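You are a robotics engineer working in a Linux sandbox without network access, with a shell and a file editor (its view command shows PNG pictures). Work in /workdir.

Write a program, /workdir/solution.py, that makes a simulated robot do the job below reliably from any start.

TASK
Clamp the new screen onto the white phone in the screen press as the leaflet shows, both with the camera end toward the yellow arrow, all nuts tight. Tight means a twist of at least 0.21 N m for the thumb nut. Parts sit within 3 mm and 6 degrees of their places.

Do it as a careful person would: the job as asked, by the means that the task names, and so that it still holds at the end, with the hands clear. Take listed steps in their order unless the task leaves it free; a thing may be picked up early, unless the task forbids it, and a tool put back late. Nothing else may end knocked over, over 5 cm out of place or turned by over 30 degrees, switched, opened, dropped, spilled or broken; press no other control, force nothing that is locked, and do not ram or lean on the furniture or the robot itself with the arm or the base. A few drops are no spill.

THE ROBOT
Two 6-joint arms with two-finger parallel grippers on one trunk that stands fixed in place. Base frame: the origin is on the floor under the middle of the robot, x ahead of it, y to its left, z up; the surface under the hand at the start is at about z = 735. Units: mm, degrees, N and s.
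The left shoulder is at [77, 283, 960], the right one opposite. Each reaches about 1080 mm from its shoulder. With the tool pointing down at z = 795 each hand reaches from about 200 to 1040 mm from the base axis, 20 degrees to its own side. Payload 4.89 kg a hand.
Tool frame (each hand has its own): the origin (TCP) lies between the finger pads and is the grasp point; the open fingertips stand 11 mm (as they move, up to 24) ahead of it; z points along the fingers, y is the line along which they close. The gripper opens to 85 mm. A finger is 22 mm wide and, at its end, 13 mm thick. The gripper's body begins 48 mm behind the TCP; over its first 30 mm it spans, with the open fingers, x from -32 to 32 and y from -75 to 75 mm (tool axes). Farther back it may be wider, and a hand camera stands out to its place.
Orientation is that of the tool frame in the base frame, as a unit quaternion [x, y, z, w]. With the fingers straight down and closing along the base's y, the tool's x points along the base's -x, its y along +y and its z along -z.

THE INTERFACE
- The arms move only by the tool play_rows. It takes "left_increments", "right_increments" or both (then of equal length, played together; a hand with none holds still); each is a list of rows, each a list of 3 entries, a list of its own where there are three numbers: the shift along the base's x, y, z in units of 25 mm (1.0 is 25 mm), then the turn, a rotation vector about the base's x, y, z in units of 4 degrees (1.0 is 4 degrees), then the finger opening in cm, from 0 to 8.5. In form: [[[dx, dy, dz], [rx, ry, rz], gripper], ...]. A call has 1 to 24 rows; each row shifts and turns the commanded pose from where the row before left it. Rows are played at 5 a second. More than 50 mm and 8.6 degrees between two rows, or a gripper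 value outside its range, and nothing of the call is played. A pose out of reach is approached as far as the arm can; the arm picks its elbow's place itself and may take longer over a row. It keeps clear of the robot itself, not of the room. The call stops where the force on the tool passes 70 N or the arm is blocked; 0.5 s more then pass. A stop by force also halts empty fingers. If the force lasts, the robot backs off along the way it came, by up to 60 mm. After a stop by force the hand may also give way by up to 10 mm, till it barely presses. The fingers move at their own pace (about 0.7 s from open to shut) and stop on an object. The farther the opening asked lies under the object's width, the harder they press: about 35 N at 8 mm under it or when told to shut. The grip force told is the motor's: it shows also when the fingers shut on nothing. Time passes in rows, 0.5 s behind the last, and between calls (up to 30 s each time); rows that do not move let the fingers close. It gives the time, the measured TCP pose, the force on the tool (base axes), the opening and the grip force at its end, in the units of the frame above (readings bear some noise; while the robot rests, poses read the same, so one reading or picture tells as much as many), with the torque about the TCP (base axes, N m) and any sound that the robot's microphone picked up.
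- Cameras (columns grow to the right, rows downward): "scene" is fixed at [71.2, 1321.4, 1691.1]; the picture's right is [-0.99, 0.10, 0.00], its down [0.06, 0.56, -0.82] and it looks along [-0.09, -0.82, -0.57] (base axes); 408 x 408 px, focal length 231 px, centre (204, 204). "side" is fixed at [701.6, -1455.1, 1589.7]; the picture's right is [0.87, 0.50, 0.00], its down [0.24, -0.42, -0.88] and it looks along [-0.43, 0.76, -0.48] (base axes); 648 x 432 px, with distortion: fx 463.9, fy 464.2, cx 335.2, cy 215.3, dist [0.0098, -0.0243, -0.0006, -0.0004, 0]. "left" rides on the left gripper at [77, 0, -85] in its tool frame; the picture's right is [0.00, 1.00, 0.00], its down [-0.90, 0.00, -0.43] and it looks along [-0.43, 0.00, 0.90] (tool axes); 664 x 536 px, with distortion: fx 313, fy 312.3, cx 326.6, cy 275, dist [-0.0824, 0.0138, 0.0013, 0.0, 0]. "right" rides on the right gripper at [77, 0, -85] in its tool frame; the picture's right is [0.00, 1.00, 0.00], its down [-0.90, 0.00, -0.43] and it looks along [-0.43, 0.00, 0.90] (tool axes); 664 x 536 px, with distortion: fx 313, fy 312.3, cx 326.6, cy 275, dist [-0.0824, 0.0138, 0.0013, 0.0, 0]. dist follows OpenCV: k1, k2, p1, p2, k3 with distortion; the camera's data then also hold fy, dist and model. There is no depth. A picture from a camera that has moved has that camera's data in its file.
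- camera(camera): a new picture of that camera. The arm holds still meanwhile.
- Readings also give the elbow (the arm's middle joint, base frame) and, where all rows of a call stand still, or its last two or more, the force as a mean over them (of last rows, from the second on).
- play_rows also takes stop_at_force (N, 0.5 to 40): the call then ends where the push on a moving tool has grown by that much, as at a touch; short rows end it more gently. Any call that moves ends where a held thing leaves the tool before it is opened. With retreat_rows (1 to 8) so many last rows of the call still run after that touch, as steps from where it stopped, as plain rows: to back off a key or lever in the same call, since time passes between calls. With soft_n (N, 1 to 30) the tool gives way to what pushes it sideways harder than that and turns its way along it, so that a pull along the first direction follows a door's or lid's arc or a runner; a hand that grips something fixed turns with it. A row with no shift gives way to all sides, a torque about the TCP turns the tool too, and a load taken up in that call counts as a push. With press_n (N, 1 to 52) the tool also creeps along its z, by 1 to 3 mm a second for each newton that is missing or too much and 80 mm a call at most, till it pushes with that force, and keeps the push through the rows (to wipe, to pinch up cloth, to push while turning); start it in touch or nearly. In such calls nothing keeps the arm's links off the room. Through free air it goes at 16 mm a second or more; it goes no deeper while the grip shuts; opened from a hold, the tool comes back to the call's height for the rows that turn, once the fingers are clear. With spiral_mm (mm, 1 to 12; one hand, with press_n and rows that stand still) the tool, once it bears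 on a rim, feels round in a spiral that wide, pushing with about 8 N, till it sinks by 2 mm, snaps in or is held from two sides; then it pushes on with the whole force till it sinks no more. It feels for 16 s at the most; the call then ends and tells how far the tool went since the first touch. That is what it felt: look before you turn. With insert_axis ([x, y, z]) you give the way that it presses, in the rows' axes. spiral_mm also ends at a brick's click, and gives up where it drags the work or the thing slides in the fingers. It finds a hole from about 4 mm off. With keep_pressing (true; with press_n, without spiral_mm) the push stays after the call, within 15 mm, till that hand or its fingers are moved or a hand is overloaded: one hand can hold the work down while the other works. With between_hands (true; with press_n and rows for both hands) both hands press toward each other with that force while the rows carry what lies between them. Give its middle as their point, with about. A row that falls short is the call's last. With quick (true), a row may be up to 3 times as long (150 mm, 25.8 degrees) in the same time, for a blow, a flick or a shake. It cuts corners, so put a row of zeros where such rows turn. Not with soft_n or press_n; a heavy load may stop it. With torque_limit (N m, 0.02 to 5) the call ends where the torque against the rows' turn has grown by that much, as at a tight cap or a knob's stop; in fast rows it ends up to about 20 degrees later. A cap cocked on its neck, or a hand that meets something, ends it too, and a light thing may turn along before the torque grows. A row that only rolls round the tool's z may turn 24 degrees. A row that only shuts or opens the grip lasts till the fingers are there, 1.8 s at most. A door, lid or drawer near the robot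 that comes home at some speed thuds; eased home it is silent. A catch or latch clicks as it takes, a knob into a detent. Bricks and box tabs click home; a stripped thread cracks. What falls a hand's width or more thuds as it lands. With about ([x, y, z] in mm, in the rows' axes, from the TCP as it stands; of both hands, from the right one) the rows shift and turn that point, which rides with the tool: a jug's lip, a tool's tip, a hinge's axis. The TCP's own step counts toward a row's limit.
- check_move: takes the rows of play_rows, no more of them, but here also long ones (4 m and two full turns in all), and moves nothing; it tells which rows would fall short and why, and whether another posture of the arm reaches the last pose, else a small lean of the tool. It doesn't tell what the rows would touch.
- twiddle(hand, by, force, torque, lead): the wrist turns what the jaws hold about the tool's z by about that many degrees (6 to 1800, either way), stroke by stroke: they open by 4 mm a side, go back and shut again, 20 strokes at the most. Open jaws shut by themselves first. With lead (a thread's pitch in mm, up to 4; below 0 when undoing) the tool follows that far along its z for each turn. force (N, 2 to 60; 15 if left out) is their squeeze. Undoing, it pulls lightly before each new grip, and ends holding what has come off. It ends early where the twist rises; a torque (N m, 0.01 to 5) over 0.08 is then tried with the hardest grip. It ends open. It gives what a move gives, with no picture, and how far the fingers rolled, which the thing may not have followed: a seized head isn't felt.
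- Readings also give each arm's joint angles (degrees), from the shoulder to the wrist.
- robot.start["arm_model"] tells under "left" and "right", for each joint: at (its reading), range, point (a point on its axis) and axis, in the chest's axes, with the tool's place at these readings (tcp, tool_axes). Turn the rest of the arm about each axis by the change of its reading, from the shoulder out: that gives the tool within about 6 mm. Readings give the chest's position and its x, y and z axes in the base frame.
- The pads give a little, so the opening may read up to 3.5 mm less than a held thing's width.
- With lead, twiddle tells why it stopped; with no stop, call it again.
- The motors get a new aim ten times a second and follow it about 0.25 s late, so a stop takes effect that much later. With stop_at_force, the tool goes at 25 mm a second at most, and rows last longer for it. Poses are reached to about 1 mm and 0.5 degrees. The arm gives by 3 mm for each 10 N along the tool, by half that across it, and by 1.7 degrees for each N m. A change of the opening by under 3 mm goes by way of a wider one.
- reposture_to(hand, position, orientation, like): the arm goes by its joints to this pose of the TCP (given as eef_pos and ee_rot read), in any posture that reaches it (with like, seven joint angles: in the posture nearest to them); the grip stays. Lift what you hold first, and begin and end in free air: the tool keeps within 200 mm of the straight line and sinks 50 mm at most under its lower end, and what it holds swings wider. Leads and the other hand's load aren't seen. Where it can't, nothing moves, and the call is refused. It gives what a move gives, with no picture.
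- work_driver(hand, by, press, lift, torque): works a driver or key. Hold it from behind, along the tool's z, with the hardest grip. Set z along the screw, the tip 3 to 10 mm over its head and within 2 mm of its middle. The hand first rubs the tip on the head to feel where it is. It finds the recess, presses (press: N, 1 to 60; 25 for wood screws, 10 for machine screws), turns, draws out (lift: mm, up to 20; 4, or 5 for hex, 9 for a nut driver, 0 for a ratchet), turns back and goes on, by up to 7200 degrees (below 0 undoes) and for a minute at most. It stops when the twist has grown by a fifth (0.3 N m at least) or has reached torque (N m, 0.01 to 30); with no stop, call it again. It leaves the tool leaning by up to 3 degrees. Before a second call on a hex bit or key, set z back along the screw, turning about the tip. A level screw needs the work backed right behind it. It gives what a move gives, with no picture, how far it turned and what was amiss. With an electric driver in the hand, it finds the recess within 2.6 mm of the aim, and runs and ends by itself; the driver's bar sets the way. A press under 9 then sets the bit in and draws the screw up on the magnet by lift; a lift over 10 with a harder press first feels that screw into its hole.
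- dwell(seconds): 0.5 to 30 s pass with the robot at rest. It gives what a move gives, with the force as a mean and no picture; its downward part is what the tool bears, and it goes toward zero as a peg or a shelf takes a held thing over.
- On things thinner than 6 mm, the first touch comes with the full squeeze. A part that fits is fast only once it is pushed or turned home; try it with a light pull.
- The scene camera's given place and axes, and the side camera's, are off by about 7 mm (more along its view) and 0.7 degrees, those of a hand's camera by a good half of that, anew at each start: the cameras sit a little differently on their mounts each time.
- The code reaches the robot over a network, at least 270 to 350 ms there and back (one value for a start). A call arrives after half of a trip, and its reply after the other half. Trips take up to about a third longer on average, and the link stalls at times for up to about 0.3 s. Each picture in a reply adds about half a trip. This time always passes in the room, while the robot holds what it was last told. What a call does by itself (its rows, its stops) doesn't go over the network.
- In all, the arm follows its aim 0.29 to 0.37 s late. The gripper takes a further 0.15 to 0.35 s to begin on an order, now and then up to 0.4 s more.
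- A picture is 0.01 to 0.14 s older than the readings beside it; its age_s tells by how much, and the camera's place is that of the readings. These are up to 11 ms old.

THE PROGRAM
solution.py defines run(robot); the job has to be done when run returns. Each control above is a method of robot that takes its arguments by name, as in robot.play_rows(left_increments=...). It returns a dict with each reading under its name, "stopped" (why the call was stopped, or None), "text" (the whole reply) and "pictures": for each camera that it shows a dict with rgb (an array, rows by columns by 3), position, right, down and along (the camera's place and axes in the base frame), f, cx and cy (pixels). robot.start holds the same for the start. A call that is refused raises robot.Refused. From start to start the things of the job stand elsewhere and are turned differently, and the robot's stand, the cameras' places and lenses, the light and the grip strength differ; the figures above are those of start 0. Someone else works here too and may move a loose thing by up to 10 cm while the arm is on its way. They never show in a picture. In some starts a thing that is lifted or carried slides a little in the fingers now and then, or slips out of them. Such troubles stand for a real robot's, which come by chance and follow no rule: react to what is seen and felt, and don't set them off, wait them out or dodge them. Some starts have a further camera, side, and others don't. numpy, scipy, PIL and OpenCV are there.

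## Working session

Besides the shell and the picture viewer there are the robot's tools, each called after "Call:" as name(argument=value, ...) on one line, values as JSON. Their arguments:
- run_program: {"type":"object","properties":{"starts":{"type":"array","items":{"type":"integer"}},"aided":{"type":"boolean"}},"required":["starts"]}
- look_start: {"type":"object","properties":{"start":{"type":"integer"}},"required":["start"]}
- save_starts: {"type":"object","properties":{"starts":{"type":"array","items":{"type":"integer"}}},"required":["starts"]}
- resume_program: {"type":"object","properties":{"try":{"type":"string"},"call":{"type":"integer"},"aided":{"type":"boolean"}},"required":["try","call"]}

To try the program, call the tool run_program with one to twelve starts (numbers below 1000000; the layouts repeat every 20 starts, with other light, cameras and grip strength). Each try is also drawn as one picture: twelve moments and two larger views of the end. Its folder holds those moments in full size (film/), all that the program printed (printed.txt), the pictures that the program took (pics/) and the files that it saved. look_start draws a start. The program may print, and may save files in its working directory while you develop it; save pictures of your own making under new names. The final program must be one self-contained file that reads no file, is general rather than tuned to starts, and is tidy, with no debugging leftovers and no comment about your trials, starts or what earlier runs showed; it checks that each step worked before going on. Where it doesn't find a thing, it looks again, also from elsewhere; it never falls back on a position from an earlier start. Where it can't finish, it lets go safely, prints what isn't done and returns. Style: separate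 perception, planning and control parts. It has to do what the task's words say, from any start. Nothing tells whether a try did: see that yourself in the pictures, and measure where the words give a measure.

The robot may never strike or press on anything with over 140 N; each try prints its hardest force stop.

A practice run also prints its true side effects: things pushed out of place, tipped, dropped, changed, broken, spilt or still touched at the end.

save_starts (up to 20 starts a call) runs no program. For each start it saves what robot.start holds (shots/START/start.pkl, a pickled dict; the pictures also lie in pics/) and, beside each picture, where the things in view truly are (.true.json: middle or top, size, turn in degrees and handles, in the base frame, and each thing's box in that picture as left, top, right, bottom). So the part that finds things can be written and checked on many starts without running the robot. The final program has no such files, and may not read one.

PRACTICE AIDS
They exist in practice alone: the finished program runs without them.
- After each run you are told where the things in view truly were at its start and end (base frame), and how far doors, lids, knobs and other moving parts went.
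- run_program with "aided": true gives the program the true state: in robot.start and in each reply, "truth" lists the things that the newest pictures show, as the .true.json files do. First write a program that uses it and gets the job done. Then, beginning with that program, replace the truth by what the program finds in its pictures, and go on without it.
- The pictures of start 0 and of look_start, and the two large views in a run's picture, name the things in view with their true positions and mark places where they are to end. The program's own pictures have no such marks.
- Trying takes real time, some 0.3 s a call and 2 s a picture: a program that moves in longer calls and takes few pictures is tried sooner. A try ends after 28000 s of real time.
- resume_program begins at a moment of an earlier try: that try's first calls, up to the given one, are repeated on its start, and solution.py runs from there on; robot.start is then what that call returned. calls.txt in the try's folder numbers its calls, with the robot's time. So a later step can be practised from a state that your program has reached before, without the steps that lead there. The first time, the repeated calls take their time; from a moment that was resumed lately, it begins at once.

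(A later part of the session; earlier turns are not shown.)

```bash
cd /workdir/dev/src; cat 50_plan.py
```

```text
# =============================================================================
# Planning: seats, viewpoints, grasps, pushes, free spots and paths
# =============================================================================

TABLE_HEIGHT = 735.0        # roughly; the measured foot of the press gives the mat's exact level
HOVER_HEIGHT = 122.0        # of the TCP over the mat; the empty hand clears the press there
CLUTTER_HEIGHT = 85.0       # allowed for whatever stands around the mat
TRUNK_ROOM = 400.0          # how far ahead a low wrist has to stay
PITCHES = (-15, 15, 30)     # a leaning tool reaches nearer to the trunk than an upright one
NUT_TIPPING_STANCE = (2, 0, -30)        # offset, roll and pitch of a grasp that can stand a nut on its rim


def seats():
    """The places of all parts in the press's frame, in the leaflet's order."""
    places = {BAR: [(36, 0, 90), (-36, 0, 90)], BUFFER: [(*stud, 0) for stud in STUDS]}
    places[NUT] = places[BUFFER]
    heights = np.cumsum([kind.height for kind in PARTS])
    return [Thing(kind, Pose.level(x, y, height, yaw))
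            for kind, height in zip(PARTS, heights) for x, y, yaw in places.get(kind, [(0, 0, 0)])]


def alike_poses(thing):
    """All poses in which the thing would look and fit the same."""
    return [thing.pose.nudged([0, 0, 0, 0, 0, angle]) for angle in range(0, 360, thing.kind.symmetry)]


def viewpoint(target, heading, pitch, distance):
    """The tool pose at which the clear part of the hand camera's picture is centred on a target."""
    axes = downward(heading, pitch)
    return Pose(axes, target - axes @ (distance * CLEAR_SIGHT + CAMERA_PLACE))


def survey_viewpoints(mat, round_number):
    """For each quarter of the mat a list of tool poses, the best first; later rounds look from elsewhere."""
    frame = Pose.level(*mat.p, wrap(mat.yaw, 180))
    shift = 25 * ((round_number + 1) % 3 - 1)
    return [[viewpoint(frame.apply([x + shift, y, 0]), heading + shift, pitch, 310)
             for pitch in (10, 0, -12, -24, 22) for heading in (0, 40, -40)]
            for x, y in [(-75, -125), (-75, 125), (110, 125), (110, -125)]]


def press_viewpoints(press):
    """Three lists of tool poses that look at the press from different sides."""
    return [[viewpoint(press.p + 10 * UP, heading + swing, pitch + lean, distance)
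             for lean in (0, -12, 12) for swing in (0, 30, -30)]
            for heading, pitch, distance in [(-80, -20, 240), (0, 12, 220), (80, -20, 240)]]


class Terrain:
    """How high everything on the bench stands, less the thing that is to be moved."""

    def __init__(self, bench, without=None):
        self.bench, self.grid = bench, bench.grid
        self.on_mat = self.grid.cover(MAT.body(bench.mat))
        self.heights = bench.level - MAT.height * ~self.on_mat
        for thing in bench.ribs() + bench.press_parts() + bench.stack() + bench.loose:
            if not (thing is without or without and thing.kind is without.kind and coincide(thing, without)):
                cells = self.grid.cover(thing.body(0.8))
                tops = np.minimum(thing.top_at(self.grid.points[cells]), thing.body()[:, 2].max())
                if without and thing in bench.loose and bench.lies_on(without, thing):
                    tops = np.clip(without.top_at(self.grid.points[cells]) - without.kind.height, tops - 2, tops)
                self.heights[cells] = np.maximum(self.heights[cells], tops)
        self.near_heights = cv2.dilate(self.heights, self.grid.disc(3))
        clutter = cv2.dilate(bench.clutter.astype(np.uint8), self.grid.disc(6))
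        self.depth_in_clutter = self.grid.step * cv2.distanceTransform(clutter, cv2.DIST_L2, 3)

    def room_under(self, points):
        return (points[:, 2] - lookup(self.grid.cells(points), self.heights)).min()

    def near_miss(self, points):
        """How far the points stand below things that they pass closely."""
        return np.clip((lookup(self.grid.cells(points), self.near_heights) - points[:, 2]).max(), 0, 6)

    def intrusion(self, points):
        """How far points reach in among the things around the mat, whose heights are not known."""
        low = points[points[:, 2] < self.bench.level + CLUTTER_HEIGHT]
        return min(lookup(self.grid.cells(low), self.depth_in_clutter).max(initial=0), 25.0)

    def share_on_unexplained(self, points):
        strange = lookup(self.grid.cells(points[points[:, 2] < self.bench.level + 15]), self.bench.unexplained)
        return strange.sum() / max(len(strange), 1)

    def highest_near(self, point, radius):
        near = np.linalg.norm(self.grid.points[..., :2] - point[:2], axis=-1) < radius
        return self.heights[near].max(initial=self.bench.level + CLUTTER_HEIGHT * self.bench.clutter[near].any())

    def resting(self, thing):
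        """The thing, upper side as its face, without the slight slant or gap under it that measuring leaves."""
        pose = thing.upper_side if thing.pose.tilt > 2.5 else thing.upper_side.levelled()
        cells = self.grid.cover(thing.body())
        underside = Thing(thing.kind, pose).top_at(self.grid.points[cells]) - thing.kind.height
        gap = (underside - self.heights[cells]).min(initial=np.inf)
        return Thing(thing.kind, pose.raised(-gap) if 0 < gap < 3 else pose)

    def crowding(self):
        """From 0 to 1, how unfit each cell is for a thing to lie on: taken, or too near the trunk."""
        bench, (x, y, _) = self.bench, np.moveaxis(self.grid.points, -1, 0)
        taken = 1.0 * ((self.heights > bench.level + 1) | bench.unexplained | ~self.on_mat)
        for rib in bench.ribs():
            taken[self.grid.cover(rib.body(1))] *= 0.5
        return np.maximum(taken, np.clip((np.maximum(280, 180 + 0.6 * np.abs(y)) - x) / 100, 0, 1))


class Approach:
    """One way to put the fingertips down beside a thing. `top` is an upright tool frame where they pass the
    height of its top face; the tool leans by `pitch` about their lower corner. They go down at `opening`
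    and then close to `width`; depths are those of the closed fingertips."""

    def __init__(self, thing, top, pitch, width, opening):
        self.thing, self.face, self.top, self.width, self.opening = thing, thing.pose, top, width, opening
        self.lean = Pose(turn([0, pitch, 0])) @ Pose(p=(8 * np.sign(pitch), 0, -tip_reach(width)))
        self.swing = (tip_reach(width) - tip_reach(opening)) * np.cos(np.radians(pitch))
        self.cost = 0.1 * abs(pitch)
        self.way = np.zeros(3)      # of the fingers once they are down

    def at_depth(self, depth):
        return self.top.advanced(depth) @ self.lean

    def depth_at(self, tool):
        return (self.top.inverse() @ tool @ self.lean.inverse()).p[2]

    def hand_at(self, depth):
        return self.at_depth(depth).advanced(tip_reach(self.width)).apply(swept_by_hand(self.width, self.opening))

    def sink(self, wanted, terrain):
        """Settle on the depth, as near to the wanted one as there is room for, and count the risks."""
        shares = np.linspace(0, 1, int(np.linalg.norm(self.way) / 10) + 1)
        hand = np.vstack([self.hand_at(wanted) + share * self.way for share in shares])
        self.depth = wanted + min(0.0, terrain.room_under(hand) - 0.3)
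        self.holds = self.depth > min(0.5 * self.thing.kind.height, 4.5)
        self.pose, self.standoff = self.at_depth(self.depth), self.at_depth(-6)
        rise = max(terrain.bench.level + HOVER_HEIGHT, self.thing.pose.p[2] + 60) - self.pose.p[2]
        self.hover = self.pose.advanced(rise / self.pose.R[2, 2])
        self.failures = terrain.bench.failures_at(self.thing)
        repeats = sum(np.linalg.norm(self.pose.p - tried.p) < 7 and abs(wrap(self.pose.yaw - tried.yaw, 180)) < 20
                      for tried in self.failures)
        self.cost += (15 * max(0.0, 0.85 - self.thing.quality) + 4 * repeats + 12 * terrain.share_on_unexplained(hand)
                      + (0.25 + 0.75 * len(self.failures)) * terrain.intrusion(hand)
                      + 0.4 * terrain.near_miss(hand + (wanted - self.depth) * UP))

    def held(self):
        """The thing as it will sit in the tool's frame."""
        return Thing(self.thing.kind, self.pose.inverse() @ self.face)

    def course(self):
        """The poses that follow the hover, and one a little beyond them toward the trunk, as a margin."""
        return (self.standoff.at_height(self.hover.p[2]), self.pose.shifted((-8, 0, -8)), self.pose.shifted(self.way))


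class Grasp(Approach):
    """Taking a thing from above, with the tool turned by `angle`, shifted along the thing by `offset`,
    rolled against it by `roll`, and with the open fingers `gap` away from its sides."""

    GAP_COSTS = {6.0: 0.0, 4.0: 1.5, 2.5: 4.0, 1.5: 10.0}

    def __init__(self, thing, face, terrain, angle, offset, roll, pitch, gap):
        kind = thing.kind
        middle = face.nudged([offset, 0, -kind.height / 2, roll, 0, 0])
        lower_edge = kind.height / 2 - kind.width / 2 * np.sin(np.radians(abs(roll)))
        top = middle.nudged([0, 0, lower_edge, 0, 0, angle]) @ Pose(POINTING_DOWN)
        super().__init__(thing, top, pitch, kind.width, kind.width + 2 * gap)
        self.sink(max(kind.height - (0.5 if kind.height < 8 else 1.3), 3.5), terrain)
        if thing.is_face_down:
            self.holds &= self.depth > kind.height - 0.5 * kind.steps[0].height     # past a nut's collar
        self.face = Thing(kind, face).turned_over().pose if thing.is_face_down else face
        self.suits_press = not pitch and abs(offset) <= (12 if kind in LAYERS else 36)     # clear of the studs
        self.cost += (10 * (1 - min(self.depth, kind.height) / kind.height) + self.GAP_COSTS[gap]
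                      + 0.1 * abs(offset) + 0.3 * abs(roll) + 5 * len(self.failures)
                      + 15 * (thing.is_face_down and not can_be_tipped(self.held())))


class Pinch(Approach):
    """Taking a flat thing that stands on edge by its two faces. The fingers come in along `line`, the z axis of
    a frame in the thing's middle plane."""

    def __init__(self, thing, terrain, line):
        track = line.apply(np.arange(-80, 20)[:, None] * UP)
        inside = within(thing.kind.outline, thing.pose.inverse().apply(track)) > 0
        super().__init__(thing, Pose(line.R, track[inside.argmax()]), 0, thing.kind.height, thing.kind.height + 20)
        self.sink(14.0, terrain)
        self.holds = inside.any() and self.depth > 8
        self.cost += 0.1 * line.tilt + 0.1 * np.linalg.norm(line.p - thing.middle) + 0.5 * (14 - self.depth)


class Push(Approach):
    """Shoving a thing along `way` with the shut fingers, which reach `depth` below `height` behind it."""

    def __init__(self, thing, terrain, way, height, depth, heading, pitch):
        body, ahead = thing.body(), way / np.linalg.norm(way)
        super().__init__(thing, Pose(downward(heading), (*body.mean(0)[:2], height)), pitch, 0.0, 0.0)
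        hand = self.hand_at(depth)
        overlap = (hand[hand[:, 2] < body[:, 2].max() + 2] @ ahead).max() - (body @ ahead).min()
        self.top, self.way = self.top.shifted(-(overlap + 4) * ahead), way + 4 * ahead
        self.sink(depth, terrain)


def grasps_of(thing, bench, awkward=False):
    """The grasps of a thing that leave its neighbours alone; if asked for, also leaning and far-out ones."""
    terrain, kind = Terrain(bench, thing), thing.kind
    face, slant = terrain.resting(thing).pose, np.degrees(np.arcsin(thing.upper_side.R[2, 1]))
    rolls = [0.0] + (np.clip([-slant / 2, -slant], -15, 15).tolist() if kind in LAYERS and abs(slant) > 2.5 else [])
    near, far = ([0], [-4, 0, 4]) if kind.is_round else (range(-36, 37, 4), range(-48, 49, 8))
    stances = set(itertools.product(near, rolls, [0]))
    if awkward:
        stances.update([NUT_TIPPING_STANCE] if kind is NUT and thing.is_face_down else [])
        stances.update(itertools.product(far, [0], PITCHES))
        stances.update(itertools.product(far, rolls + [-12, -6, 6, 12] * (not kind.is_round), [0]))
    grasps = []
    for angle, stance in itertools.product(range(0, 360, min(kind.symmetry, 180)), sorted(stances)):
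        options = [Grasp(thing, face, terrain, angle, *stance, gap) for gap in Grasp.GAP_COSTS]
        grasps += sorted((grasp for grasp in options if grasp.holds), key=lambda grasp: grasp.cost)[:1]
    return grasps


def pinches_of(thing, bench):
    terrain, pinches = Terrain(bench, thing), []
    for angle, offset, side in itertools.product(range(0, 360, 30), (0, 30, -30), (90, -90)):
        line = Pose(thing.pose.R @ turn(angle * UP) @ turn([side, 0, 0]), thing.middle)
        if line.R[2, 2] < 0 and line.tilt < 55:
            pinches.append(Pinch(thing, terrain, line.nudged([offset, 0, 0, 0, 0, 0])))
            pinches[-1].cost += 2 * bool(angle % 90)
    return [pinch for pinch in pinches if pinch.holds]


def pushes_along(way, thing, terrain, height, depth):
    bearing = np.degrees(np.arctan2(way[1], way[0]))
    pushes = [Push(thing, terrain, way, height, depth, bearing + angle, pitch)
              for angle in (0, 90, 180, 270) for pitch in (0, *PITCHES)]
    return [push for push in pushes if push.holds]


def pushes_of(thing, bench):
    """The shoves that slide a clearly seen thing over the mat, the cheaper the more room it has afterward."""
    kind, terrain, pushes = thing.kind, Terrain(bench, thing), []
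    face = terrain.resting(thing)
    for angle, distance in itertools.product(range(0, 360, 45 if kind.is_round else 90), (35, 60)):
        ahead = turn([0, 0, thing.pose.yaw + angle])[:, 0]
        way, corners = distance * ahead, thing.body()
        if thing.quality >= FAIR_QUALITY and within(MAT.body(bench.mat)[:4, :2], thing.pose.p + way) > 30:
            passed = terrain.crowding[bench.grid.cover(np.vstack([corners, corners + way]))].mean()
            around = terrain.crowding[bench.grid.cover(thing.body(15) + way)].mean()
            rear = thing.pose.p + ahead * ((corners - thing.pose.p) @ ahead).min()
            for push in pushes_along(way, thing, terrain, face.top_at(rear), max(kind.height - 1, 3.5)):
                push.cost += 6 + 15 * (passed + around) + 10 * thing.is_face_down
                pushes.append(push)
    return pushes


def topplings_of(thing, bench):
    """The shoves at its highest part that tip a thing on edge over, so that it lies face up."""
    axis = thing.pose.R[:, 2] * [1, 1, 0]
    top, terrain = thing.body()[:, 2].max(), Terrain(bench, thing)
    return [push for side in ((-1,) if thing.kind.back else (-1, 1))
            for push in pushes_along(24 * side * axis / np.linalg.norm(axis), thing, terrain, top, 7.0)]


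def ways_to_shift(thing, bench):
    if not thing.is_on_edge:
        return grasps_of(thing, bench, awkward=True) + pushes_of(thing, bench)
    if thing.kind.is_round:
        return topplings_of(thing, bench)
    return pinches_of(thing, bench) + (topplings_of(thing, bench) if thing.pose.tilt > 75 else [])


def laid_flat(held):
    """A held thing's pose in the tool frame once it is let go and its sideways slant has fallen flat."""
    normal = held.pose.R[:, 2]
    roll = np.arctan2(normal[1], -normal[2])
    middle = held.pose.advanced(-held.kind.height / 2).p + held.kind.width / 2 * abs(np.sin(roll)) * UP
    return Pose(turn([-np.degrees(roll), 0, 0]) @ held.pose.R, middle).advanced(held.kind.height / 2)


def tool_poses_for(held, place):
    """The tool poses that put a held thing in a place."""
    return [pose @ laid_flat(held).inverse() for pose in alike_poses(place)]


def lean_to_lay_flat(held):
    """How far the tool would have to lean for a held thing to lie flat and face up."""
    return np.degrees(np.arccos(np.clip(-held.pose.R[2, 2], -1, 1)))


def can_be_tipped(held):
    """Whether a thing that cannot be laid face up reaches far enough ahead to be stood on edge and let fall.
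    A small one does only if the camera ends up on top of the hand."""
    lean, normal = lean_to_lay_flat(held), held.pose.R[:, 2]
    ahead = held.middle @ (UP - normal[2] * normal)
    needed = 0.0 if held.kind.is_round and normal[0] > 0 else 31.0
    return STEEP < lean < 120 or 120 <= lean < 155 and ahead > needed * np.sin(np.radians(lean))


def tipping_pose(held, place):
    """The tool pose that stands a held thing on its far edge, from where it falls face up into a place."""
    flat = place @ held.pose.inverse()
    ahead = flat.R[:, 2] * [1, 1, 0] / np.linalg.norm(flat.R[:2, 2])
    edge = place.p + ahead * ((held.kind.body(place) - place.p) @ ahead).max() - held.kind.height * UP
    tipping = turn(np.cross(UP, ahead) * min(lean_to_lay_flat(held) - STEEP, 80))
    return Pose(tipping, edge) @ flat.shifted(-edge)


def retreat_from(pose, held):
    """Where the hand goes before it rises from a thing that it has let go; one that tips over needs room."""
    return pose.advanced(-60 if can_be_tipped(held) else 0)


def open_hand(pose, width, extra):
    """The points of the hand at a tool pose, as it opens from a width."""
    return pose.advanced(tip_reach(width)).apply(swept_by_hand(width, min(width + extra, FULL_OPENING)))


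def around_wrist(pose, radius):
    """Points on a tube around the wrist at a tool pose."""
    return pose.apply(np.vstack([lifted(circle(radius), -back) for back in range(100, 310, 6)]))


def clears_hand(pose, width, terrain):
    """Whether the hand behind the fingertips, holding a part and then letting go, touches nothing."""
    hand = open_hand(pose, width, 9)
    return terrain.room_under(hand[(hand - pose.p) @ pose.R[:, 2] < tip_reach(width) - 12]) > 0


def poses_to_let_go(held, width, spot, terrain):
    """The tool poses at which a held thing can be left on a spot: face up, if the hold allows that."""
    places, poses = [spot, spot.nudged(HALF_TURN)], []
    if not can_be_tipped(held):
        held = held.turned_over() if lean_to_lay_flat(held) > 90 else held
        poses = [pose for place in places for pose in tool_poses_for(held, Thing(held.kind, place))]
        return [pose for pose in poses
                if clears_hand(pose, width, terrain) and not terrain.intrusion(open_hand(pose, width, 9))]
    for pose in (tipping_pose(held, place) for place in places):
        lack = max(0.0, -terrain.room_under(np.vstack([open_hand(pose, width, 25), around_wrist(pose, 50)])))
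        arm_shadow = [pose.advanced(-back).at_height(spot.p[2]).p for back in (0, 80, 160, 240)]
        has_room = arm_shadow[-1][0] > TRUNK_ROOM and not terrain.intrusion(np.r_[arm_shadow, around_wrist(pose, 70)])
        if has_room and lack < 0.2 * held.kind.length:
            poses.append(pose.raised(lack))
    return poses


def cheapest(options, arm):
    """Of options (added cost, approach, seat or None) the best approach that the arm can make, with its seat."""
    def is_refused(pose):
        return any(np.linalg.norm(pose.p - other.p) < 12 and abs(wrap(pose.yaw - other.yaw)) < 20
                   and np.linalg.norm(pose.R[:, 2] - other.R[:, 2]) < 0.07 for other in refused)

    def gets_to(seat, grasp):
        return any(arm.reaches(goal) and arm.reaches(goal.raised(70)) for goal in tool_poses_for(grasp.held(), seat))

    refused = []
    for _, plan, seat in sorted(options, key=lambda option: option[0] + option[1].cost + arm.effort(option[1].hover)):
        if not is_refused(plan.pose) and arm.reaches(plan.pose) and (seat is None or gets_to(seat, plan)):
            if arm.way_to(plan.hover, *plan.course()):
                return plan, seat
            refused.append(plan.pose)
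    return None, None


def uppermost(thing, bench):
    """The thing itself, or what lies on top of it."""
    things = [thing]
    for _ in range(3):
        things = [upper for lower in things for upper in bench.covers(lower) or [lower]]
    return things


def obstacles_to(kind, bench):
    """What might be moved so that a part of the kind can be taken, each with the cost of that detour."""
    def strange_area_around(thing):
        return bench.unexplained[bench.grid.cover(thing.body(20))].sum()

    def crowds(other):
        return max(part.overlap(other, 25)[0] for part in parts)

    parts = bench.next_of_kind(kind)
    ranked = [(8, part) for part in parts]
    if parts:
        ranked += zip(itertools.count(14), sorted(filter(crowds, bench.loose), key=crowds, reverse=True))
    if all(part.is_overturned for part in parts):       # it may lie hidden under a layer
        layers = sorted((thing for thing in bench.loose if thing.kind in LAYERS), key=strange_area_around, reverse=True)
        ranked += zip(itertools.count(40 if parts else 8, 8), layers)
    return {upper: detour for detour, thing in ranked[::-1] for upper in uppermost(thing, bench)}


def next_move(seat, arm, bench, moved):
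    """The best grasp of a part for the seat, and that seat; else a way to shift the part or something in
    its way, and None. `moved` lists the kinds that were shifted for this seat already."""
    parts = bench.next_of_kind(seat.kind)
    options = [(0, grasp, seat) for part in parts if not (part.is_overturned or bench.covers(part))
               for grasp in grasps_of(part, bench) if grasp.suits_press]
    easy = cheapest([option for option in options if option[1].cost < 9], arm)
    if easy[0]:
        return easy
    options = [option for option in options if option[1].cost >= 9]
    for thing, detour in obstacles_to(seat.kind, bench).items():
        repeats = moved.count(thing.kind)
        if repeats < thing.kind.count + 2 * bool(parts):
            options += [(detour + 3 * repeats, plan, None) for plan in ways_to_shift(thing, bench)]
    return cheapest(options, arm)


def free_spots(kind, origin, terrain):
    """Places on the mat with room for a thing and the fingers, away from where it lay; best first."""
    bench, grid = terrain.bench, terrain.grid
    crowding = np.maximum(terrain.crowding, grid.cover(kind.body(origin, 5)))
    way = np.linalg.norm(grid.points[..., :2] - (origin.p[:2] + bench.mat.p[:2]) / 2, axis=-1)
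    window, spots = Grid(grid.frame, (180, 180), grid.step), []
    for yaw in range(0, 180, 15):
        frame = grid.frame.nudged([0, 0, 0, 0, 0, yaw])
        fingers = frame.apply(lifted(rounded_box(40, kind.width + 50, 0), 0))
        cost = cv2.filter2D(crowding, -1, window.cover(kind.body(frame, 6)) + 0.3 * window.cover(fingers)) + 0.1 * way
        limit = cost.min() + 40
        while cost.min() < limit:
            best = np.unravel_index(cost.argmin(), cost.shape)
            spots.append((cost[best], Pose(frame.R, (*grid.points[best][:2], bench.level + kind.height))))
            cv2.circle(cost, (int(best[1]), int(best[0])), int(50 / grid.step), float(limit), -1)
    return [pose for _, pose in sorted(spots, key=lambda pair: pair[0])]


def carrying_path(straight, hang, terrain):
    """A straight path raised in one arch over all that stands near it; `hang` is the load's reach below the TCP."""
    heights = np.array([terrain.highest_near(pose.p, 95) + hang + 10 for pose in straight])
    heights[[0, -1]] = np.maximum(heights[[0, -1]], [straight[0].p[2], straight[-1].p[2]])
    heights = np.minimum(np.maximum.accumulate(heights), np.maximum.accumulate(heights[::-1])[::-1])
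    for k in range(len(heights) - 2, 0, -1):
        heights[k] = max(heights[k], heights[k + 1] - 15)
    return [pose.at_height(height) for pose, height in zip(straight, heights)]
```

```bash
cd /workdir/dev/src; cat 60_control.py
```

```text
# =============================================================================
# Control: one arm
# =============================================================================

class Setback(Exception):
    """A step did not work as planned."""


class Chain:
    """Kinematics of one arm, to judge reach and to unwind the wrist the right way round."""

    def __init__(self, model, chest):
        self.rest = np.array(model["at"], float)
        self.limits = np.array(model["range"], float)
        self.axes = np.array(model["axis"], float) @ chest.R.T
        self.points = chest.apply(model["point"])
        self.tool = chest @ Pose(np.array(model["tool_axes"]).T, model["tcp"])
        self.moving = self.limits[:, 1] > self.limits[:, 0]

    def forward(self, joints):
        """The tool's pose, its Jacobian (mm and degrees for each degree) and the places of the joints."""
        link, axes, points = Pose(), [], []
        for axis, point, angle in zip(self.axes, self.points, joints - self.rest):
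            axes.append(link.R @ axis)
            points.append(link.apply(point))
            rotation = turn(axis * angle)
            link = link @ Pose(rotation, point - rotation @ point)
        tool = link @ self.tool
        return tool, np.c_[np.radians(np.cross(axes, tool.p - np.array(points))), axes].T, np.array(points)

    def solve(self, goal, margin=4.0):
        """Joint angles for the goal in the starting posture; None if it is out of reach or brings the wrist low."""
        joints = self.rest.copy()
        joints[-1] += self.axes[-1, 2] * wrap(goal.yaw - self.tool.yaw)
        for _ in range(40):
            tool, jacobian, places = self.forward(joints)
            miss = np.r_[goal.p - tool.p, turn_vector(goal.R @ tool.R.T)]
            if np.abs(miss).max() < 0.5:
                joints[-1] = wrap(joints[-1])
                room = np.minimum(joints - self.limits[:, 0], self.limits[:, 1] - joints)
                wrist_is_high = places[-3:-1, 2].min() > max(goal.p[2] + 60, TABLE_HEIGHT + 150)
                return joints if room[self.moving].min() > margin and wrist_is_high else None
            step = np.linalg.solve(jacobian.T @ jacobian + 0.01 * np.eye(len(joints)), jacobian.T @ miss)
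            joints = joints + step / max(1.0, np.abs(step).max() / 15)
        return None

    def spin(self, joints_from, joints_to):
        """The turn about the vertical that the first and the last joint make together."""
        change = joints_to - joints_from
        return change[0] * self.axes[0, 2] + change[-1] * self.axes[-1, 2]


class Arm:
    """Moves one hand and keeps track of its commanded pose and of what it holds."""

    ROWS_PER_CALL = 24
    LOAD_LOST = "left the tool"

    def __init__(self, robot, side):
        self.robot, self.side = robot, side
        start = robot.start
        self.read(start)
        self.aim = self.pose
        self.asked_opening = min(self.opening, FULL_OPENING)
        self.held = None        # posed in the tool frame
        self.held_width = 0.0
        chest = Pose(np.array(start["chest axes"]).T, start["chest position"])
        self.chain = Chain(start["arm_model"][side], chest)
        self.mount = Mount(start["pictures"][side], self.pose)

    def read(self, reply):
        side = self.side
        self.reply = reply
        self.pose = Pose(Rotation.from_quat(reply[side + "_ee_rot"]).as_matrix(), reply[side + "_eef_pos"])
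        self.force = np.array(reply[side + "_contact_force"], float)
        self.opening = float(reply[side + "_grip_width"])
        self.squeeze = float(reply[side + "_gripper_force"])
        self.joints = np.array(reply[side + "_joint angles"], float)

    def view_of(self, picture):
        return View(picture, self.pose, self.opening, self.mount)

    def look(self):
        reply = self.robot.camera(camera=self.side)
        return self.view_of(reply["pictures"][self.side])

    def load(self):
        """The held thing in the base frame."""
        return Thing(self.held.kind, self.pose @ self.held.pose)

    def grips(self, width):
        return -4 < self.opening - width < 3

    def reaches(self, pose):
        return self.chain.solve(pose) is not None

    def commands(self, thing):
        """Whether the arm gets over a thing with reach to spare."""
        outward = (thing.middle - self.chain.points[0]) * [1, 1, 0]
        heading, beyond = np.degrees(np.arctan2(outward[1], outward[0])), 40 * outward / np.linalg.norm(outward)
        return self.reaches(Pose(downward(heading), thing.middle + beyond).raised(HOVER_HEIGHT + 20))

    def is_near(self, pose):
        return np.linalg.norm((pose.p - self.aim.p)[:2]) < 25 and abs(wrap(pose.yaw - self.aim.yaw)) < 25

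    def effort(self, pose):
        """A cost for a pose that is far away or winds the wrist up."""
        outward = pose.p - self.chain.points[0]
        wrist = wrap(pose.heading - np.degrees(np.arctan2(outward[1], outward[0])))
        return (wrist / 120) ** 2 + np.linalg.norm(pose.p - self.aim.p) / 500 - 1.5 * self.is_near(pose)

    def waypoints(self, goals, step=40.0, angle=8.0):
        """Poses along straight lines through the goals, with the wrist turning the way it can."""
        poses, joints = [self.aim], self.joints
        for goal in goals:
            start = poses[-1]
            spin = wrap(goal.yaw - start.yaw)
            solved = self.chain.solve(goal, margin=-10)
            if solved is not None:
                spin += 360 * round((self.chain.spin(joints, solved) - spin) / 360)
                joints = solved
            lean = turn_vector(turn(-spin * UP) @ goal.R @ start.R.T)
            count = np.ceil(max(np.linalg.norm(goal.p - start.p) / step, (abs(spin) + np.linalg.norm(lean)) / angle, 1))
            poses += [Pose(turn(share * spin * UP) @ turn(share * lean) @ start.R, start.p + share * (goal.p - start.p))
                      for share in np.arange(1, count + 1) / count]
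        return poses

    def rows(self, poses):
        return [[((b.p - a.p) / 25).tolist(), (turn_vector(b.R @ a.R.T) / 4).tolist(), self.asked_opening / 10]
                for a, b in zip(poses, poses[1:])]

    def can_follow(self, *goals):
        """Whether the robot itself finds the way through the goals in reach and clear of its body."""
        rows = self.rows(self.waypoints(goals, 150, 45))[:self.ROWS_PER_CALL]
        return not any("fall short" in key for key in self.robot.check_move(**{self.side + "_increments": rows}))

    def play(self, poses, **options):
        """Pass through the poses, one a row; tells whether all rows ran."""
        rows = self.rows(poses)
        for first in range(0, len(rows), self.ROWS_PER_CALL):
            chunk = {self.side + "_increments": rows[first:first + self.ROWS_PER_CALL]}
            self.read(self.robot.play_rows(**chunk, **options))
            reason = self.reply["stopped"] or ""
            self.aim = self.pose if reason else poses[-1]
            if self.held and (self.LOAD_LOST in reason or not self.grips(self.held_width)):
                kind, self.held, self.aim = self.held.kind, None, self.pose
                raise Setback(f"the {kind.name} slipped out of the fingers")
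            if reason:
                return False
        return True

    def move(self, *goals, step=40.0):
        """Go through the goals in free air, `step` mm a row."""
        poses = self.waypoints(goals, step)
        for _ in range(3):
            if self.play(poses + poses[-1:]):
                distance, angle = self.aim.gap_to(self.pose)
                if distance < 10 and angle < 4:
                    return self.trim()
                poses = [self.aim] * 3
            elif self.LOAD_LOST in self.reply["stopped"]:       # late word of a slip; the hand is free
                poses = self.waypoints(goals, step)
            else:
                raise Setback(f"the {self.side} arm was stopped: {self.reply['stopped']}")
        self.aim = self.pose
        raise Setback(f"the {self.side} arm fell short of its goal")

    def trim(self):
        """Take half of the motors' standing error into the aim, so that the next move makes it good."""
        if np.linalg.norm(self.force) < 2.5:
            half_turn = turn(turn_vector(self.aim.R.T @ self.pose.R) / 2)
            self.aim = Pose(self.aim.R @ half_turn, (self.aim.p + self.pose.p) / 2)

    def way_to(self, goal, *onward):
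        """The corners of a way to the goal that keeps to the higher of its two ends, or else of the straight
        one; None if the arm can follow neither, and go on from there as given."""
        height = max(self.aim.p[2], goal.p[2])
        ways = [self.aim.at_height(height), goal.at_height(height), goal], [goal]
        return next((way for way in ways if self.can_follow(*way, *onward)), None)

    def travel(self, goal):
        """Go to a pose in free air; tells whether there was a way."""
        way = self.way_to(goal)
        if way:
            self.move(*way)
        return bool(way)

    def settle(self, goal, tolerance=0.45):
        """Come to rest at the goal as exactly as the motors allow; the height may be off twice as far."""
        for _ in range(6):
            if np.linalg.norm((self.pose.p - goal.p) * [1, 1, 0.5]) < tolerance and goal.gap_to(self.pose)[1] < 0.8:
                return
            self.move(goal, step=10)
        if goal.gap_to(self.pose)[0] > 3.5:
            raise Setback(f"the {self.side} arm does not come to its goal")

    def feel(self, goal, force, step=2.0, expected_within=0.0):
        """Go slowly toward the goal until something is touched; tells whether it was. A jolt of the arm feels
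        like a touch too, so it takes two stops in one place, or one as near to the goal as was expected."""
        for _ in range(10):
            before = self.pose
            touched = not self.play(self.waypoints([goal], step), stop_at_force=force)
            self.trim()
            if not touched or before.gap_to(self.pose)[0] < 1 or goal.gap_to(self.pose)[0] < expected_within:
                break
        return touched

    def feel_for_hole(self):
        self.play([self.aim] * 5, press_n=10, spiral_mm=3)
        self.aim = self.pose

    def grip(self, opening):
        self.asked_opening = opening
        self.play([self.aim] * 4)

    def twiddle(self, angle, torque):
        """Turn a nut down its thread; gives how far the fingers rolled and the twist at which they stopped, or 0."""
        reply = self.robot.twiddle(hand=self.side, by=angle, lead=THREAD_PITCH, torque=torque,
                                   force=max(15.0, 130 * torque))
        self.read(reply)
        self.aim, self.held = self.pose, None
        self.asked_opening = min(self.opening, FULL_OPENING)
        rolled, reason = abs(float(reply["fingers rolled"])), reply["stopped"] or ""
        slipped_at = re.search(r"at about ([\d.]+) N m", reason)
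        if slipped_at:
            return rolled, float(slipped_at[1])
        if "twist" in reason:
            return rolled, torque
        if reason or rolled < 1:
            raise Setback(f"the thumb nut could not be turned: {reason}")
        return rolled, 0.0
```

```bash
cd /workdir/dev/src; cat 70_job.py
```

```text
# =============================================================================
# Control: looking, handling and the job itself
# =============================================================================

HIGH = 1070.0               # a height of the TCP that clears all on the table


def locate_mat(robot, arms):
    """The mat's rough pose from the first pictures; if they do not show it, the hands look around."""
    pictures = robot.start["pictures"]
    views = [View(pictures["scene"])] + [arm.view_of(pictures[arm.side]) for arm in arms]
    for arm, heading in itertools.product(arms, (0, 60, -60, 0)):
        mat = find_mat(views, TABLE_HEIGHT + MAT.height)
        if mat:
            return mat
        arm.move(Pose(downward(heading), arm.aim.p))
        views.append(arm.look())
    raise Setback("the mat with the press is not to be seen")


def stations(arm):
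    """An arm's pose beside the mat, and the one so far out that its shoulder is turned away from the mat too."""
    side = np.sign(arm.chain.points[0, 1])
    return Pose(downward(0), (480, 600 * side, HIGH)), Pose(downward(90 * side), (100, 880 * side, HIGH))


def park(arm):
    raised = Pose(downward(0), (np.clip(arm.aim.p[0], 450, 600), arm.aim.p[1], max(arm.aim.p[2], 890)))
    arm.move(raised, raised.at_height(HIGH), *stations(arm))


class Scout:
    """Takes the hand's camera around and keeps the bench up to date."""

    def __init__(self, arm, bench):
        self.arm, self.bench, self.rounds = arm, bench, 0

    def look_from(self, choices):
        """A view from the first reachable pose of each list."""
        views = [self.arm.look() for poses in choices if any(map(self.arm.travel, filter(self.arm.reaches, poses)))]
        return views or [self.arm.look()]

    def survey(self):
        """Look the whole mat over, and the press from three sides."""
        bench, mount = self.bench, self.arm.mount
        self.arm.asked_opening = FULL_OPENING
        for _ in range(4):
            views = self.look_from(survey_viewpoints(bench.mat, self.rounds))
            self.rounds += 1
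            if not bench.find_press(views):
                bench.lay_mat(find_mat(views, bench.level) or bench.mat)
                continue
            views += self.look_from(press_viewpoints(bench.press))
            if bench.measure_press(views) if mount.calibrated else bench.calibrate(mount, views):
                bench.measure_mat(views)
                bench.loose = [thing for thing in bench.loose if thing.quality > 0.8]
                bench.update(views)
                bench.find_lost()
                return
        raise Setback("the press is not to be seen")

    def glance(self):
        """Bring what the camera sees from here up to date."""
        view, bench = self.arm.look(), self.bench
        if share_in_sight(Thing(PRESS, bench.press), view) > 0.7 and not bench.measure_press([view]):
            raise Setback("the press is not where it was")
        bench.update([view])

    def check_seat(self, seat):
        """Look down on a seat; gives the part in it."""
        view = self.arm.look()
        part = self.bench.placed(seat).body(0.5)
        seen = self.bench.measure_press([view], [part]) and self.bench.seen_in(seat, [view])
        if not seen:
            raise Setback(f"the {seat.kind.name} is not seen in its place")
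        return seen


class Handler:
    """What the hand does with the parts."""

    def __init__(self, arm, bench):
        self.arm, self.bench = arm, bench

    def hover(self, plan):
        self.arm.asked_opening = max(plan.opening, 30.0)
        if not self.arm.travel(plan.hover):
            raise Setback(f"the arm finds no way to the {plan.thing.kind.name}")

    def rise(self):
        """Straight up, slowly at first, until the hand clears the press."""
        arm, height = self.arm, self.bench.level + HOVER_HEIGHT
        if arm.aim.p[2] < height + 20:
            steps = [arm.aim.raised(6), arm.aim.raised(12), arm.aim.raised(24)]
            arm.move(*steps, arm.aim.at_height(max(height, arm.aim.p[2] + 45)))

    def reach_down(self, plan):
        """Put the fingers down beside the thing; where they cannot go deep, feel for what it lies on."""
        arm, name, shallow = self.arm, plan.thing.kind.name, plan.depth < 3.4
        if arm.asked_opening != plan.opening:
            arm.grip(plan.opening)
        arm.move(plan.standoff.at_height(arm.aim.p[2]))
        if arm.feel(plan.standoff, 5, step=4):
            raise Setback(f"the hand met something on its way down to the {name}")
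        arm.settle(plan.standoff, 0.7)
        if arm.feel(plan.at_depth(plan.depth + shallow * (plan.swing + 3.5)), 4):
            if plan.depth_at(arm.pose) - plan.swing < min(0.4 * plan.depth, plan.depth - 2):
                raise Setback(f"the fingers did not get down beside the {name}")
            bite = 1.0 if shallow and plan.swing else -0.2
            arm.move(arm.pose.shifted((bite - plan.swing) * plan.top.R[:, 2]))
        elif abs(plan.depth_at(arm.pose) - plan.depth) > 0.8:
            arm.move(plan.pose)

    def pick(self, grasp):
        arm, kind = self.arm, grasp.thing.kind
        self.bench.failures.append((grasp.thing, grasp.pose))      # until it has worked
        self.reach_down(grasp)
        arm.grip(max(grasp.width - 9, 0.0))
        if not arm.grips(grasp.width):
            arm.grip(grasp.opening)
            raise Setback(f"the fingers did not close on the {kind.name}")
        held = Thing(kind, Pose(grasp.held().pose.R, arm.pose.inverse().apply(grasp.face.p)))
        arm.held, arm.held_width = Thing(kind, held.pose.shifted(held.middle * [0, -1, 0])), grasp.width
        if arm.feel(grasp.pose.raised(10), 12, step=4):
            arm.held = None
            arm.grip(grasp.opening)
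            raise Setback(f"the {kind.name} does not come up")
        self.bench.loose.remove(grasp.thing)
        self.bench.failures.pop()

    def shove(self, push):
        """Push a thing along the mat, or over; it stops at whatever resists."""
        arm, thing = self.arm, push.thing
        self.bench.failures.append((Thing(thing.kind, thing.pose), push.pose))      # counts only if it stays there
        self.reach_down(push)
        start = arm.aim
        arm.feel(start.shifted(push.way), 12, step=4)
        thing.pose = thing.pose.shifted(0.9 * (arm.aim.p - start.p))
        arm.move(arm.aim.shifted(-3 * push.way / np.linalg.norm(push.way)))
        self.rise()
        arm.grip(FULL_OPENING)

    def carry(self, goals, rise, terrain):
        """Take the held thing to at least `rise` above the best of the tool poses; gives that pose."""
        arm = self.arm
        for goal in sorted(goals, key=arm.effort):
            above = goal.raised(rise)
            if arm.reaches(goal) and arm.reaches(above):
                hang = max(pose.p[2] - arm.held.kind.body(pose @ arm.held.pose)[:, 2].min() for pose in (arm.aim, goal))
                hang = max(hang, tip_reach(arm.opening)) + 0.05 * arm.held.kind.length      # a long part may droop
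                path = carrying_path(arm.waypoints([above], 35), hang, terrain)
                retreat = retreat_from(goal, arm.held)
                if arm.can_follow(*path[::4], goal, retreat, retreat.at_height(self.bench.level + HOVER_HEIGHT)):
                    arm.move(*path)
                    return goal
        return None

    def release(self):
        """Let go and rise; a thing that is to tip over gets room for that first."""
        arm = self.arm
        held, arm.held = arm.held, None
        arm.grip(min(arm.held_width + (25 if can_be_tipped(held) else 9), FULL_OPENING))
        if can_be_tipped(held):
            arm.move(retreat_from(arm.aim, held), step=8)
        self.rise()

    def lay_down(self, height):
        """Lower the held thing onto whatever is below it, expected with the TCP at `height`, and let go."""
        arm = self.arm
        if not arm.feel(arm.aim.at_height(height + 12), 9, step=4):
            arm.feel(arm.aim.at_height(height - 4), 4)
        self.bench.loose.append(Thing(arm.held.kind, arm.load().pose, MIN_QUALITY))
        self.release()

    def set_aside(self, origin, rise=18.0):
        """Lay the held thing down on a free spot of the mat, away from `origin`."""
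        held, terrain = self.arm.held, Terrain(self.bench)
        rise = CLUTTER_HEIGHT if can_be_tipped(held) else rise
        for spot in free_spots(held.kind, origin, terrain):
            goal = self.carry(poses_to_let_go(held, self.arm.held_width, spot, terrain), rise, terrain)
            if goal:
                return self.lay_down(goal.p[2])
        raise Setback(f"there is no room to lay the {held.kind.name} down")

    def measure_load(self, view):
        """The held part as a view shows it."""
        kind, expected = self.arm.held.kind, self.arm.load().pose
        spread = (4, 1, 1, 1, 2, 3) if kind.is_round else (5, 1.5, 4, 4, 5, 2)
        seen = fit_pose(kind, expected, [view], spread, WIDE[1:])
        if seen.quality < 0.7:
            seen = clearest([seen, fit_pose(kind, expected, [view], LOOSE, (16, 11) + WIDE)])
        return seen

    def aim_at(self, seat):
        """Measure the held part and the press in one picture; gives the tool pose that seats the part."""
        arm, bench, kind = self.arm, self.bench, seat.kind
        view = arm.look()
        seen = self.measure_load(view)
        if seen.quality < 0.55:
            raise Setback(f"the {kind.name} is not seen in the fingers")
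        arm.held = Thing(kind, arm.pose.inverse() @ seen.pose)
        if not bench.measure_press([view], [seen.body(1)]):
            raise Setback("the press is not where it was")
        goal = min(tool_poses_for(arm.held, bench.placed(seat)), key=lambda pose: pose.gap_to(arm.pose)[1])
        if goal.tilt < 2:
            goal = Pose(downward(goal.heading), goal.p)
            goal = goal.shifted(bench.placed(seat).pose.p - goal.apply(laid_flat(arm.held).p))
        if not clears_hand(goal, kind.width, Terrain(bench)):
            raise Setback(f"the {kind.name} sits too far askew in the fingers")
        return goal

    def catches_on_guides(self, height):
        """Lower a layer by `height` to between the guides; tells whether one of them tipped it in the fingers."""
        arm = self.arm
        arm.feel(arm.aim.raised(-height), 10)
        seen = self.measure_load(arm.look())
        return abs(turn_vector(arm.load().pose.R.T @ seen.pose.R)[1]) > 2.5

    def push_home(self, goal, enough):
        """Lower the held part until at most `enough` is left, or as far as it goes; gives what is left."""
        self.arm.feel(self.arm.aim.at_height(goal.p[2] - 2.5), 10, expected_within=enough + 2.5)
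        return self.arm.pose.p[2] - goal.p[2]

    def insert(self, seat):
        """Bring the held part into its seat, a nut onto its thread; the fingers keep hold of it."""
        arm, bench, kind = self.arm, self.bench, seat.kind
        bottom = seat.pose.p[2] - kind.height
        entry = (GUIDE.height if kind in LAYERS else STUD.height) - bottom + 2
        if not self.carry(tool_poses_for(arm.held, bench.placed(seat)), STUD.height - bottom + 7, Terrain(bench)):
            raise Setback(f"the arm cannot bring the {kind.name} to its place")
        goal = self.aim_at(seat)
        for attempt in range(4):
            if kind in LAYERS or attempt or goal.tilt > 2 or np.linalg.norm((goal.p - arm.pose.p)[:2]) > 4:
                arm.move(goal.at_height(max(arm.aim.p[2], goal.p[2] + entry + 2)), goal.raised(entry + 2), step=15)
                goal = self.aim_at(seat)
            arm.settle(goal.raised(entry))
            if not (kind is SCREEN and self.catches_on_guides(entry - 6)):
                fingertips = goal.apply([(x, 0, tip_reach(kind.width)) for x in (-11, 11)])[:, 2].min()
                home = THREAD_ENTRY if kind is NUT else max(0.0, bench.press.p[2] + bottom - fingertips)
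                left = self.push_home(goal, home + 1.5)
                if attempt and left > max(home + 2.5, entry - 6):
                    arm.feel_for_hole()
                    left = self.push_home(goal, home + 1.5)
                if left < home + 2.5:
                    return
            arm.move(arm.aim.at_height(goal.p[2] + entry + 2), step=6)
        raise Setback(f"the {kind.name} does not go into its place")

    def screw(self, depth, torque):
        """Turn the nut between the fingers down by `depth`, or until it resists with the torque,
        and rise from it. Gives the twist that was reached and how far the nut can have gone down."""
        wanted, turned, twists = 360 * depth / THREAD_PITCH, 0.0, [0.0]
        while wanted - turned > 20 and max(twists) < torque and np.count_nonzero(twists) < 3:
            rolled, twist = self.arm.twiddle(min(wanted - turned, 1800), torque)
            turned += rolled
            twists.append(twist)
        self.rise()
        return max(twists), THREAD_PITCH * turned / 360


class Job:
    """The leaflet's steps in their order, each checked and, if need be, tried again."""

    ATTEMPTS = 8
    SNUG, ENOUGH, TIGHT = 0.08, 0.23, 0.3       # N m
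    STAYED_PUT = 0.7        # a nut that goes down by less hardly eases its neighbours

    def __init__(self, robot, arms, bench):
        self.robot, self.bench, self.seats = robot, bench, seats()
        self.employ(*(arms[::-1] if bench.mat.p[1] > 0 else arms))

    def employ(self, arm, idle):
        self.arm, self.idle = arm, idle
        self.scout, self.hand = Scout(arm, self.bench), Handler(arm, self.bench)

    def choose_arm(self, *groups):
        """Change arms if only the idle one commands a thing of a group; the earlier groups decide."""
        working, idle = ([any(map(arm.commands, things)) for things in groups] for arm in (self.arm, self.idle))
        if idle > working:
            park(self.arm)
            self.employ(self.idle, self.arm)
            self.arm.move(stations(self.arm)[0])
            self.scout.survey()

    def run(self):
        park(self.idle)
        for seat in self.seats:
            self.persist(self.fit_nut if seat.kind is NUT else self.fit_part, seat)
        self.tighten_nuts()

    def left_undone(self):
        empty = [seat for seat in self.seats if seat not in self.bench.mounted]
        return [f"fit the {seat.kind.name}" for seat in empty] + ["tighten the nuts"]

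    def persist(self, step, seat):
        """Do a step; after a setback, take stock and begin it anew."""
        for attempt in range(self.ATTEMPTS):
            try:
                if attempt:
                    self.take_stock(seat)
                return step(seat)
            except (Setback, self.robot.Refused) as setback:
                print(f"Setback with the {seat.kind.name}: {setback}")
        raise Setback(f"no success with the {seat.kind.name} in {self.ATTEMPTS} attempts")

    def get_clear(self):
        """Empty the hand and take it up from the bench."""
        arm = self.arm
        if arm.squeeze > 8 and not arm.held:
            arm.grip(min(arm.opening + 9, FULL_OPENING))
        self.hand.rise()
        if arm.held:
            self.hand.set_aside(self.bench.press, rise=CLUTTER_HEIGHT)

    def take_stock(self, seat):
        """Get clear and look everything over; the part may have dropped into its seat, or anywhere."""
        bench = self.bench
        self.get_clear()
        self.scout.survey()
        if seat not in bench.mounted and bench.seen_in(seat, bench.views):
            bench.mount(seat)

    def fetch(self, seat):
        """Take the part for a seat in hand, first moving whatever is in its way."""
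        bench, moved, surveyed, looked = self.bench, [], False, False
        for _ in range(24):
            if not bench.of_kind(seat.kind) and not surveyed:
                self.scout.survey()
                surveyed = True
            wanted = [thing for part in bench.next_of_kind(seat.kind) for thing in uppermost(part, bench)]
            self.choose_arm(wanted, [bench.placed(seat)])
            plan, leads_to_seat = next_move(bench.placed(seat), self.arm, bench, moved)
            if plan is None:
                break
            if not (looked and self.arm.is_near(plan.hover)):
                self.hand.hover(plan)
                self.scout.glance()
                looked = True
            elif leads_to_seat:
                return self.hand.pick(plan)
            else:
                self.shift(plan)
                moved, surveyed, looked = moved + [plan.thing.kind], plan.thing.is_overturned, False
        raise Setback("it is not to be found within reach")

    def shift(self, plan):
        """Move a thing elsewhere or turn it face up, and see how it lies then."""
        if isinstance(plan, Push):
            self.hand.shove(plan)
        else:
            self.hand.pick(plan)
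            self.hand.set_aside(plan.thing.pose)
        if plan.thing.is_overturned:
            self.scout.survey()
        else:
            self.scout.glance()

    def fit_part(self, seat):
        if seat not in self.bench.mounted:
            self.fetch(seat)
            self.hand.insert(seat)
            self.hand.release()
            self.scout.check_seat(seat)
            self.bench.mount(seat)

    def fit_nut(self, seat):
        """Run a nut down until it nearly bears; any farther, it would lever up the bar's other end."""
        if seat not in self.bench.mounted:
            self.fetch(seat)
            self.hand.insert(seat)
            self.hand.screw(THREAD_ENTRY - 0.4, self.SNUG)
        else:
            self.hand.hover(self.grasp_on(self.bench.placed(seat)))
        for _ in range(3):
            nut = self.scout.check_seat(seat)
            self.bench.mount(seat)
            height = nut.pose.p[2] - self.bench.placed(seat).pose.p[2]
            if height < 2.2:
                return
            self.turn_nut(nut, min(height, THREAD_ENTRY) - 1, self.SNUG)
        raise Setback("it does not run down its thread")

    def grasp_on(self, nut):
        grasps = grasps_of(Thing(NUT, nut.pose.levelled()), self.bench)
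        grasp, _ = cheapest([(0, grasp, None) for grasp in grasps], self.arm)
        if grasp is None:
            raise Setback("the fingers have no room beside it")
        return grasp

    def turn_nut(self, nut, depth, torque):
        self.hand.reach_down(self.grasp_on(nut))
        return self.hand.screw(depth, torque)

    def tighten(self, seat):
        """Turn a mounted nut tight; gives how far it has gone down, as both the fingers and the camera tell."""
        self.choose_arm([self.bench.placed(seat)])
        self.hand.hover(self.grasp_on(self.bench.placed(seat)))
        nut = self.scout.check_seat(seat)
        twist, lead = self.turn_nut(nut, 4.0, self.TIGHT)
        if twist < self.ENOUGH:
            raise Setback(f"it does not draw tight, but turns at {twist:.2f} N m")
        return min(lead, nut.pose.p[2] - self.scout.check_seat(seat).pose.p[2])

    def tighten_nuts(self):
        """Go round crosswise until no nut gives any more, since each one eases its neighbours."""
        nuts = [seat for seat in self.seats if seat.kind is NUT]
        for _ in range(5):
            if max([self.persist(self.tighten, seat) for seat in nuts]) < self.STAYED_PUT:
                return
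        raise Setback("the nuts keep giving")

    def withdraw(self):
        """Leave the bench with empty hands."""
        try:
            self.get_clear()
        except Setback:
            if self.arm.held:
                self.hand.lay_down(self.bench.level + 10)
        park(self.arm)


def run(robot):
    job = None
    try:
        arms = [Arm(robot, "right"), Arm(robot, "left")]
        job = Job(robot, arms, Bench(locate_mat(robot, arms)))
        job.run()
        print("The screen is clamped onto the phone and all four nuts are tight.")
    except (Setback, robot.Refused) as setback:
        print(f"Stopped: {setback}. Not done: {', '.join(job.left_undone()) if job else 'the whole job'}.")
    try:
        if job:
            job.withdraw()
    except (Setback, robot.Refused) as setback:
        print(f"The hand could not be drawn back: {setback}.")
```

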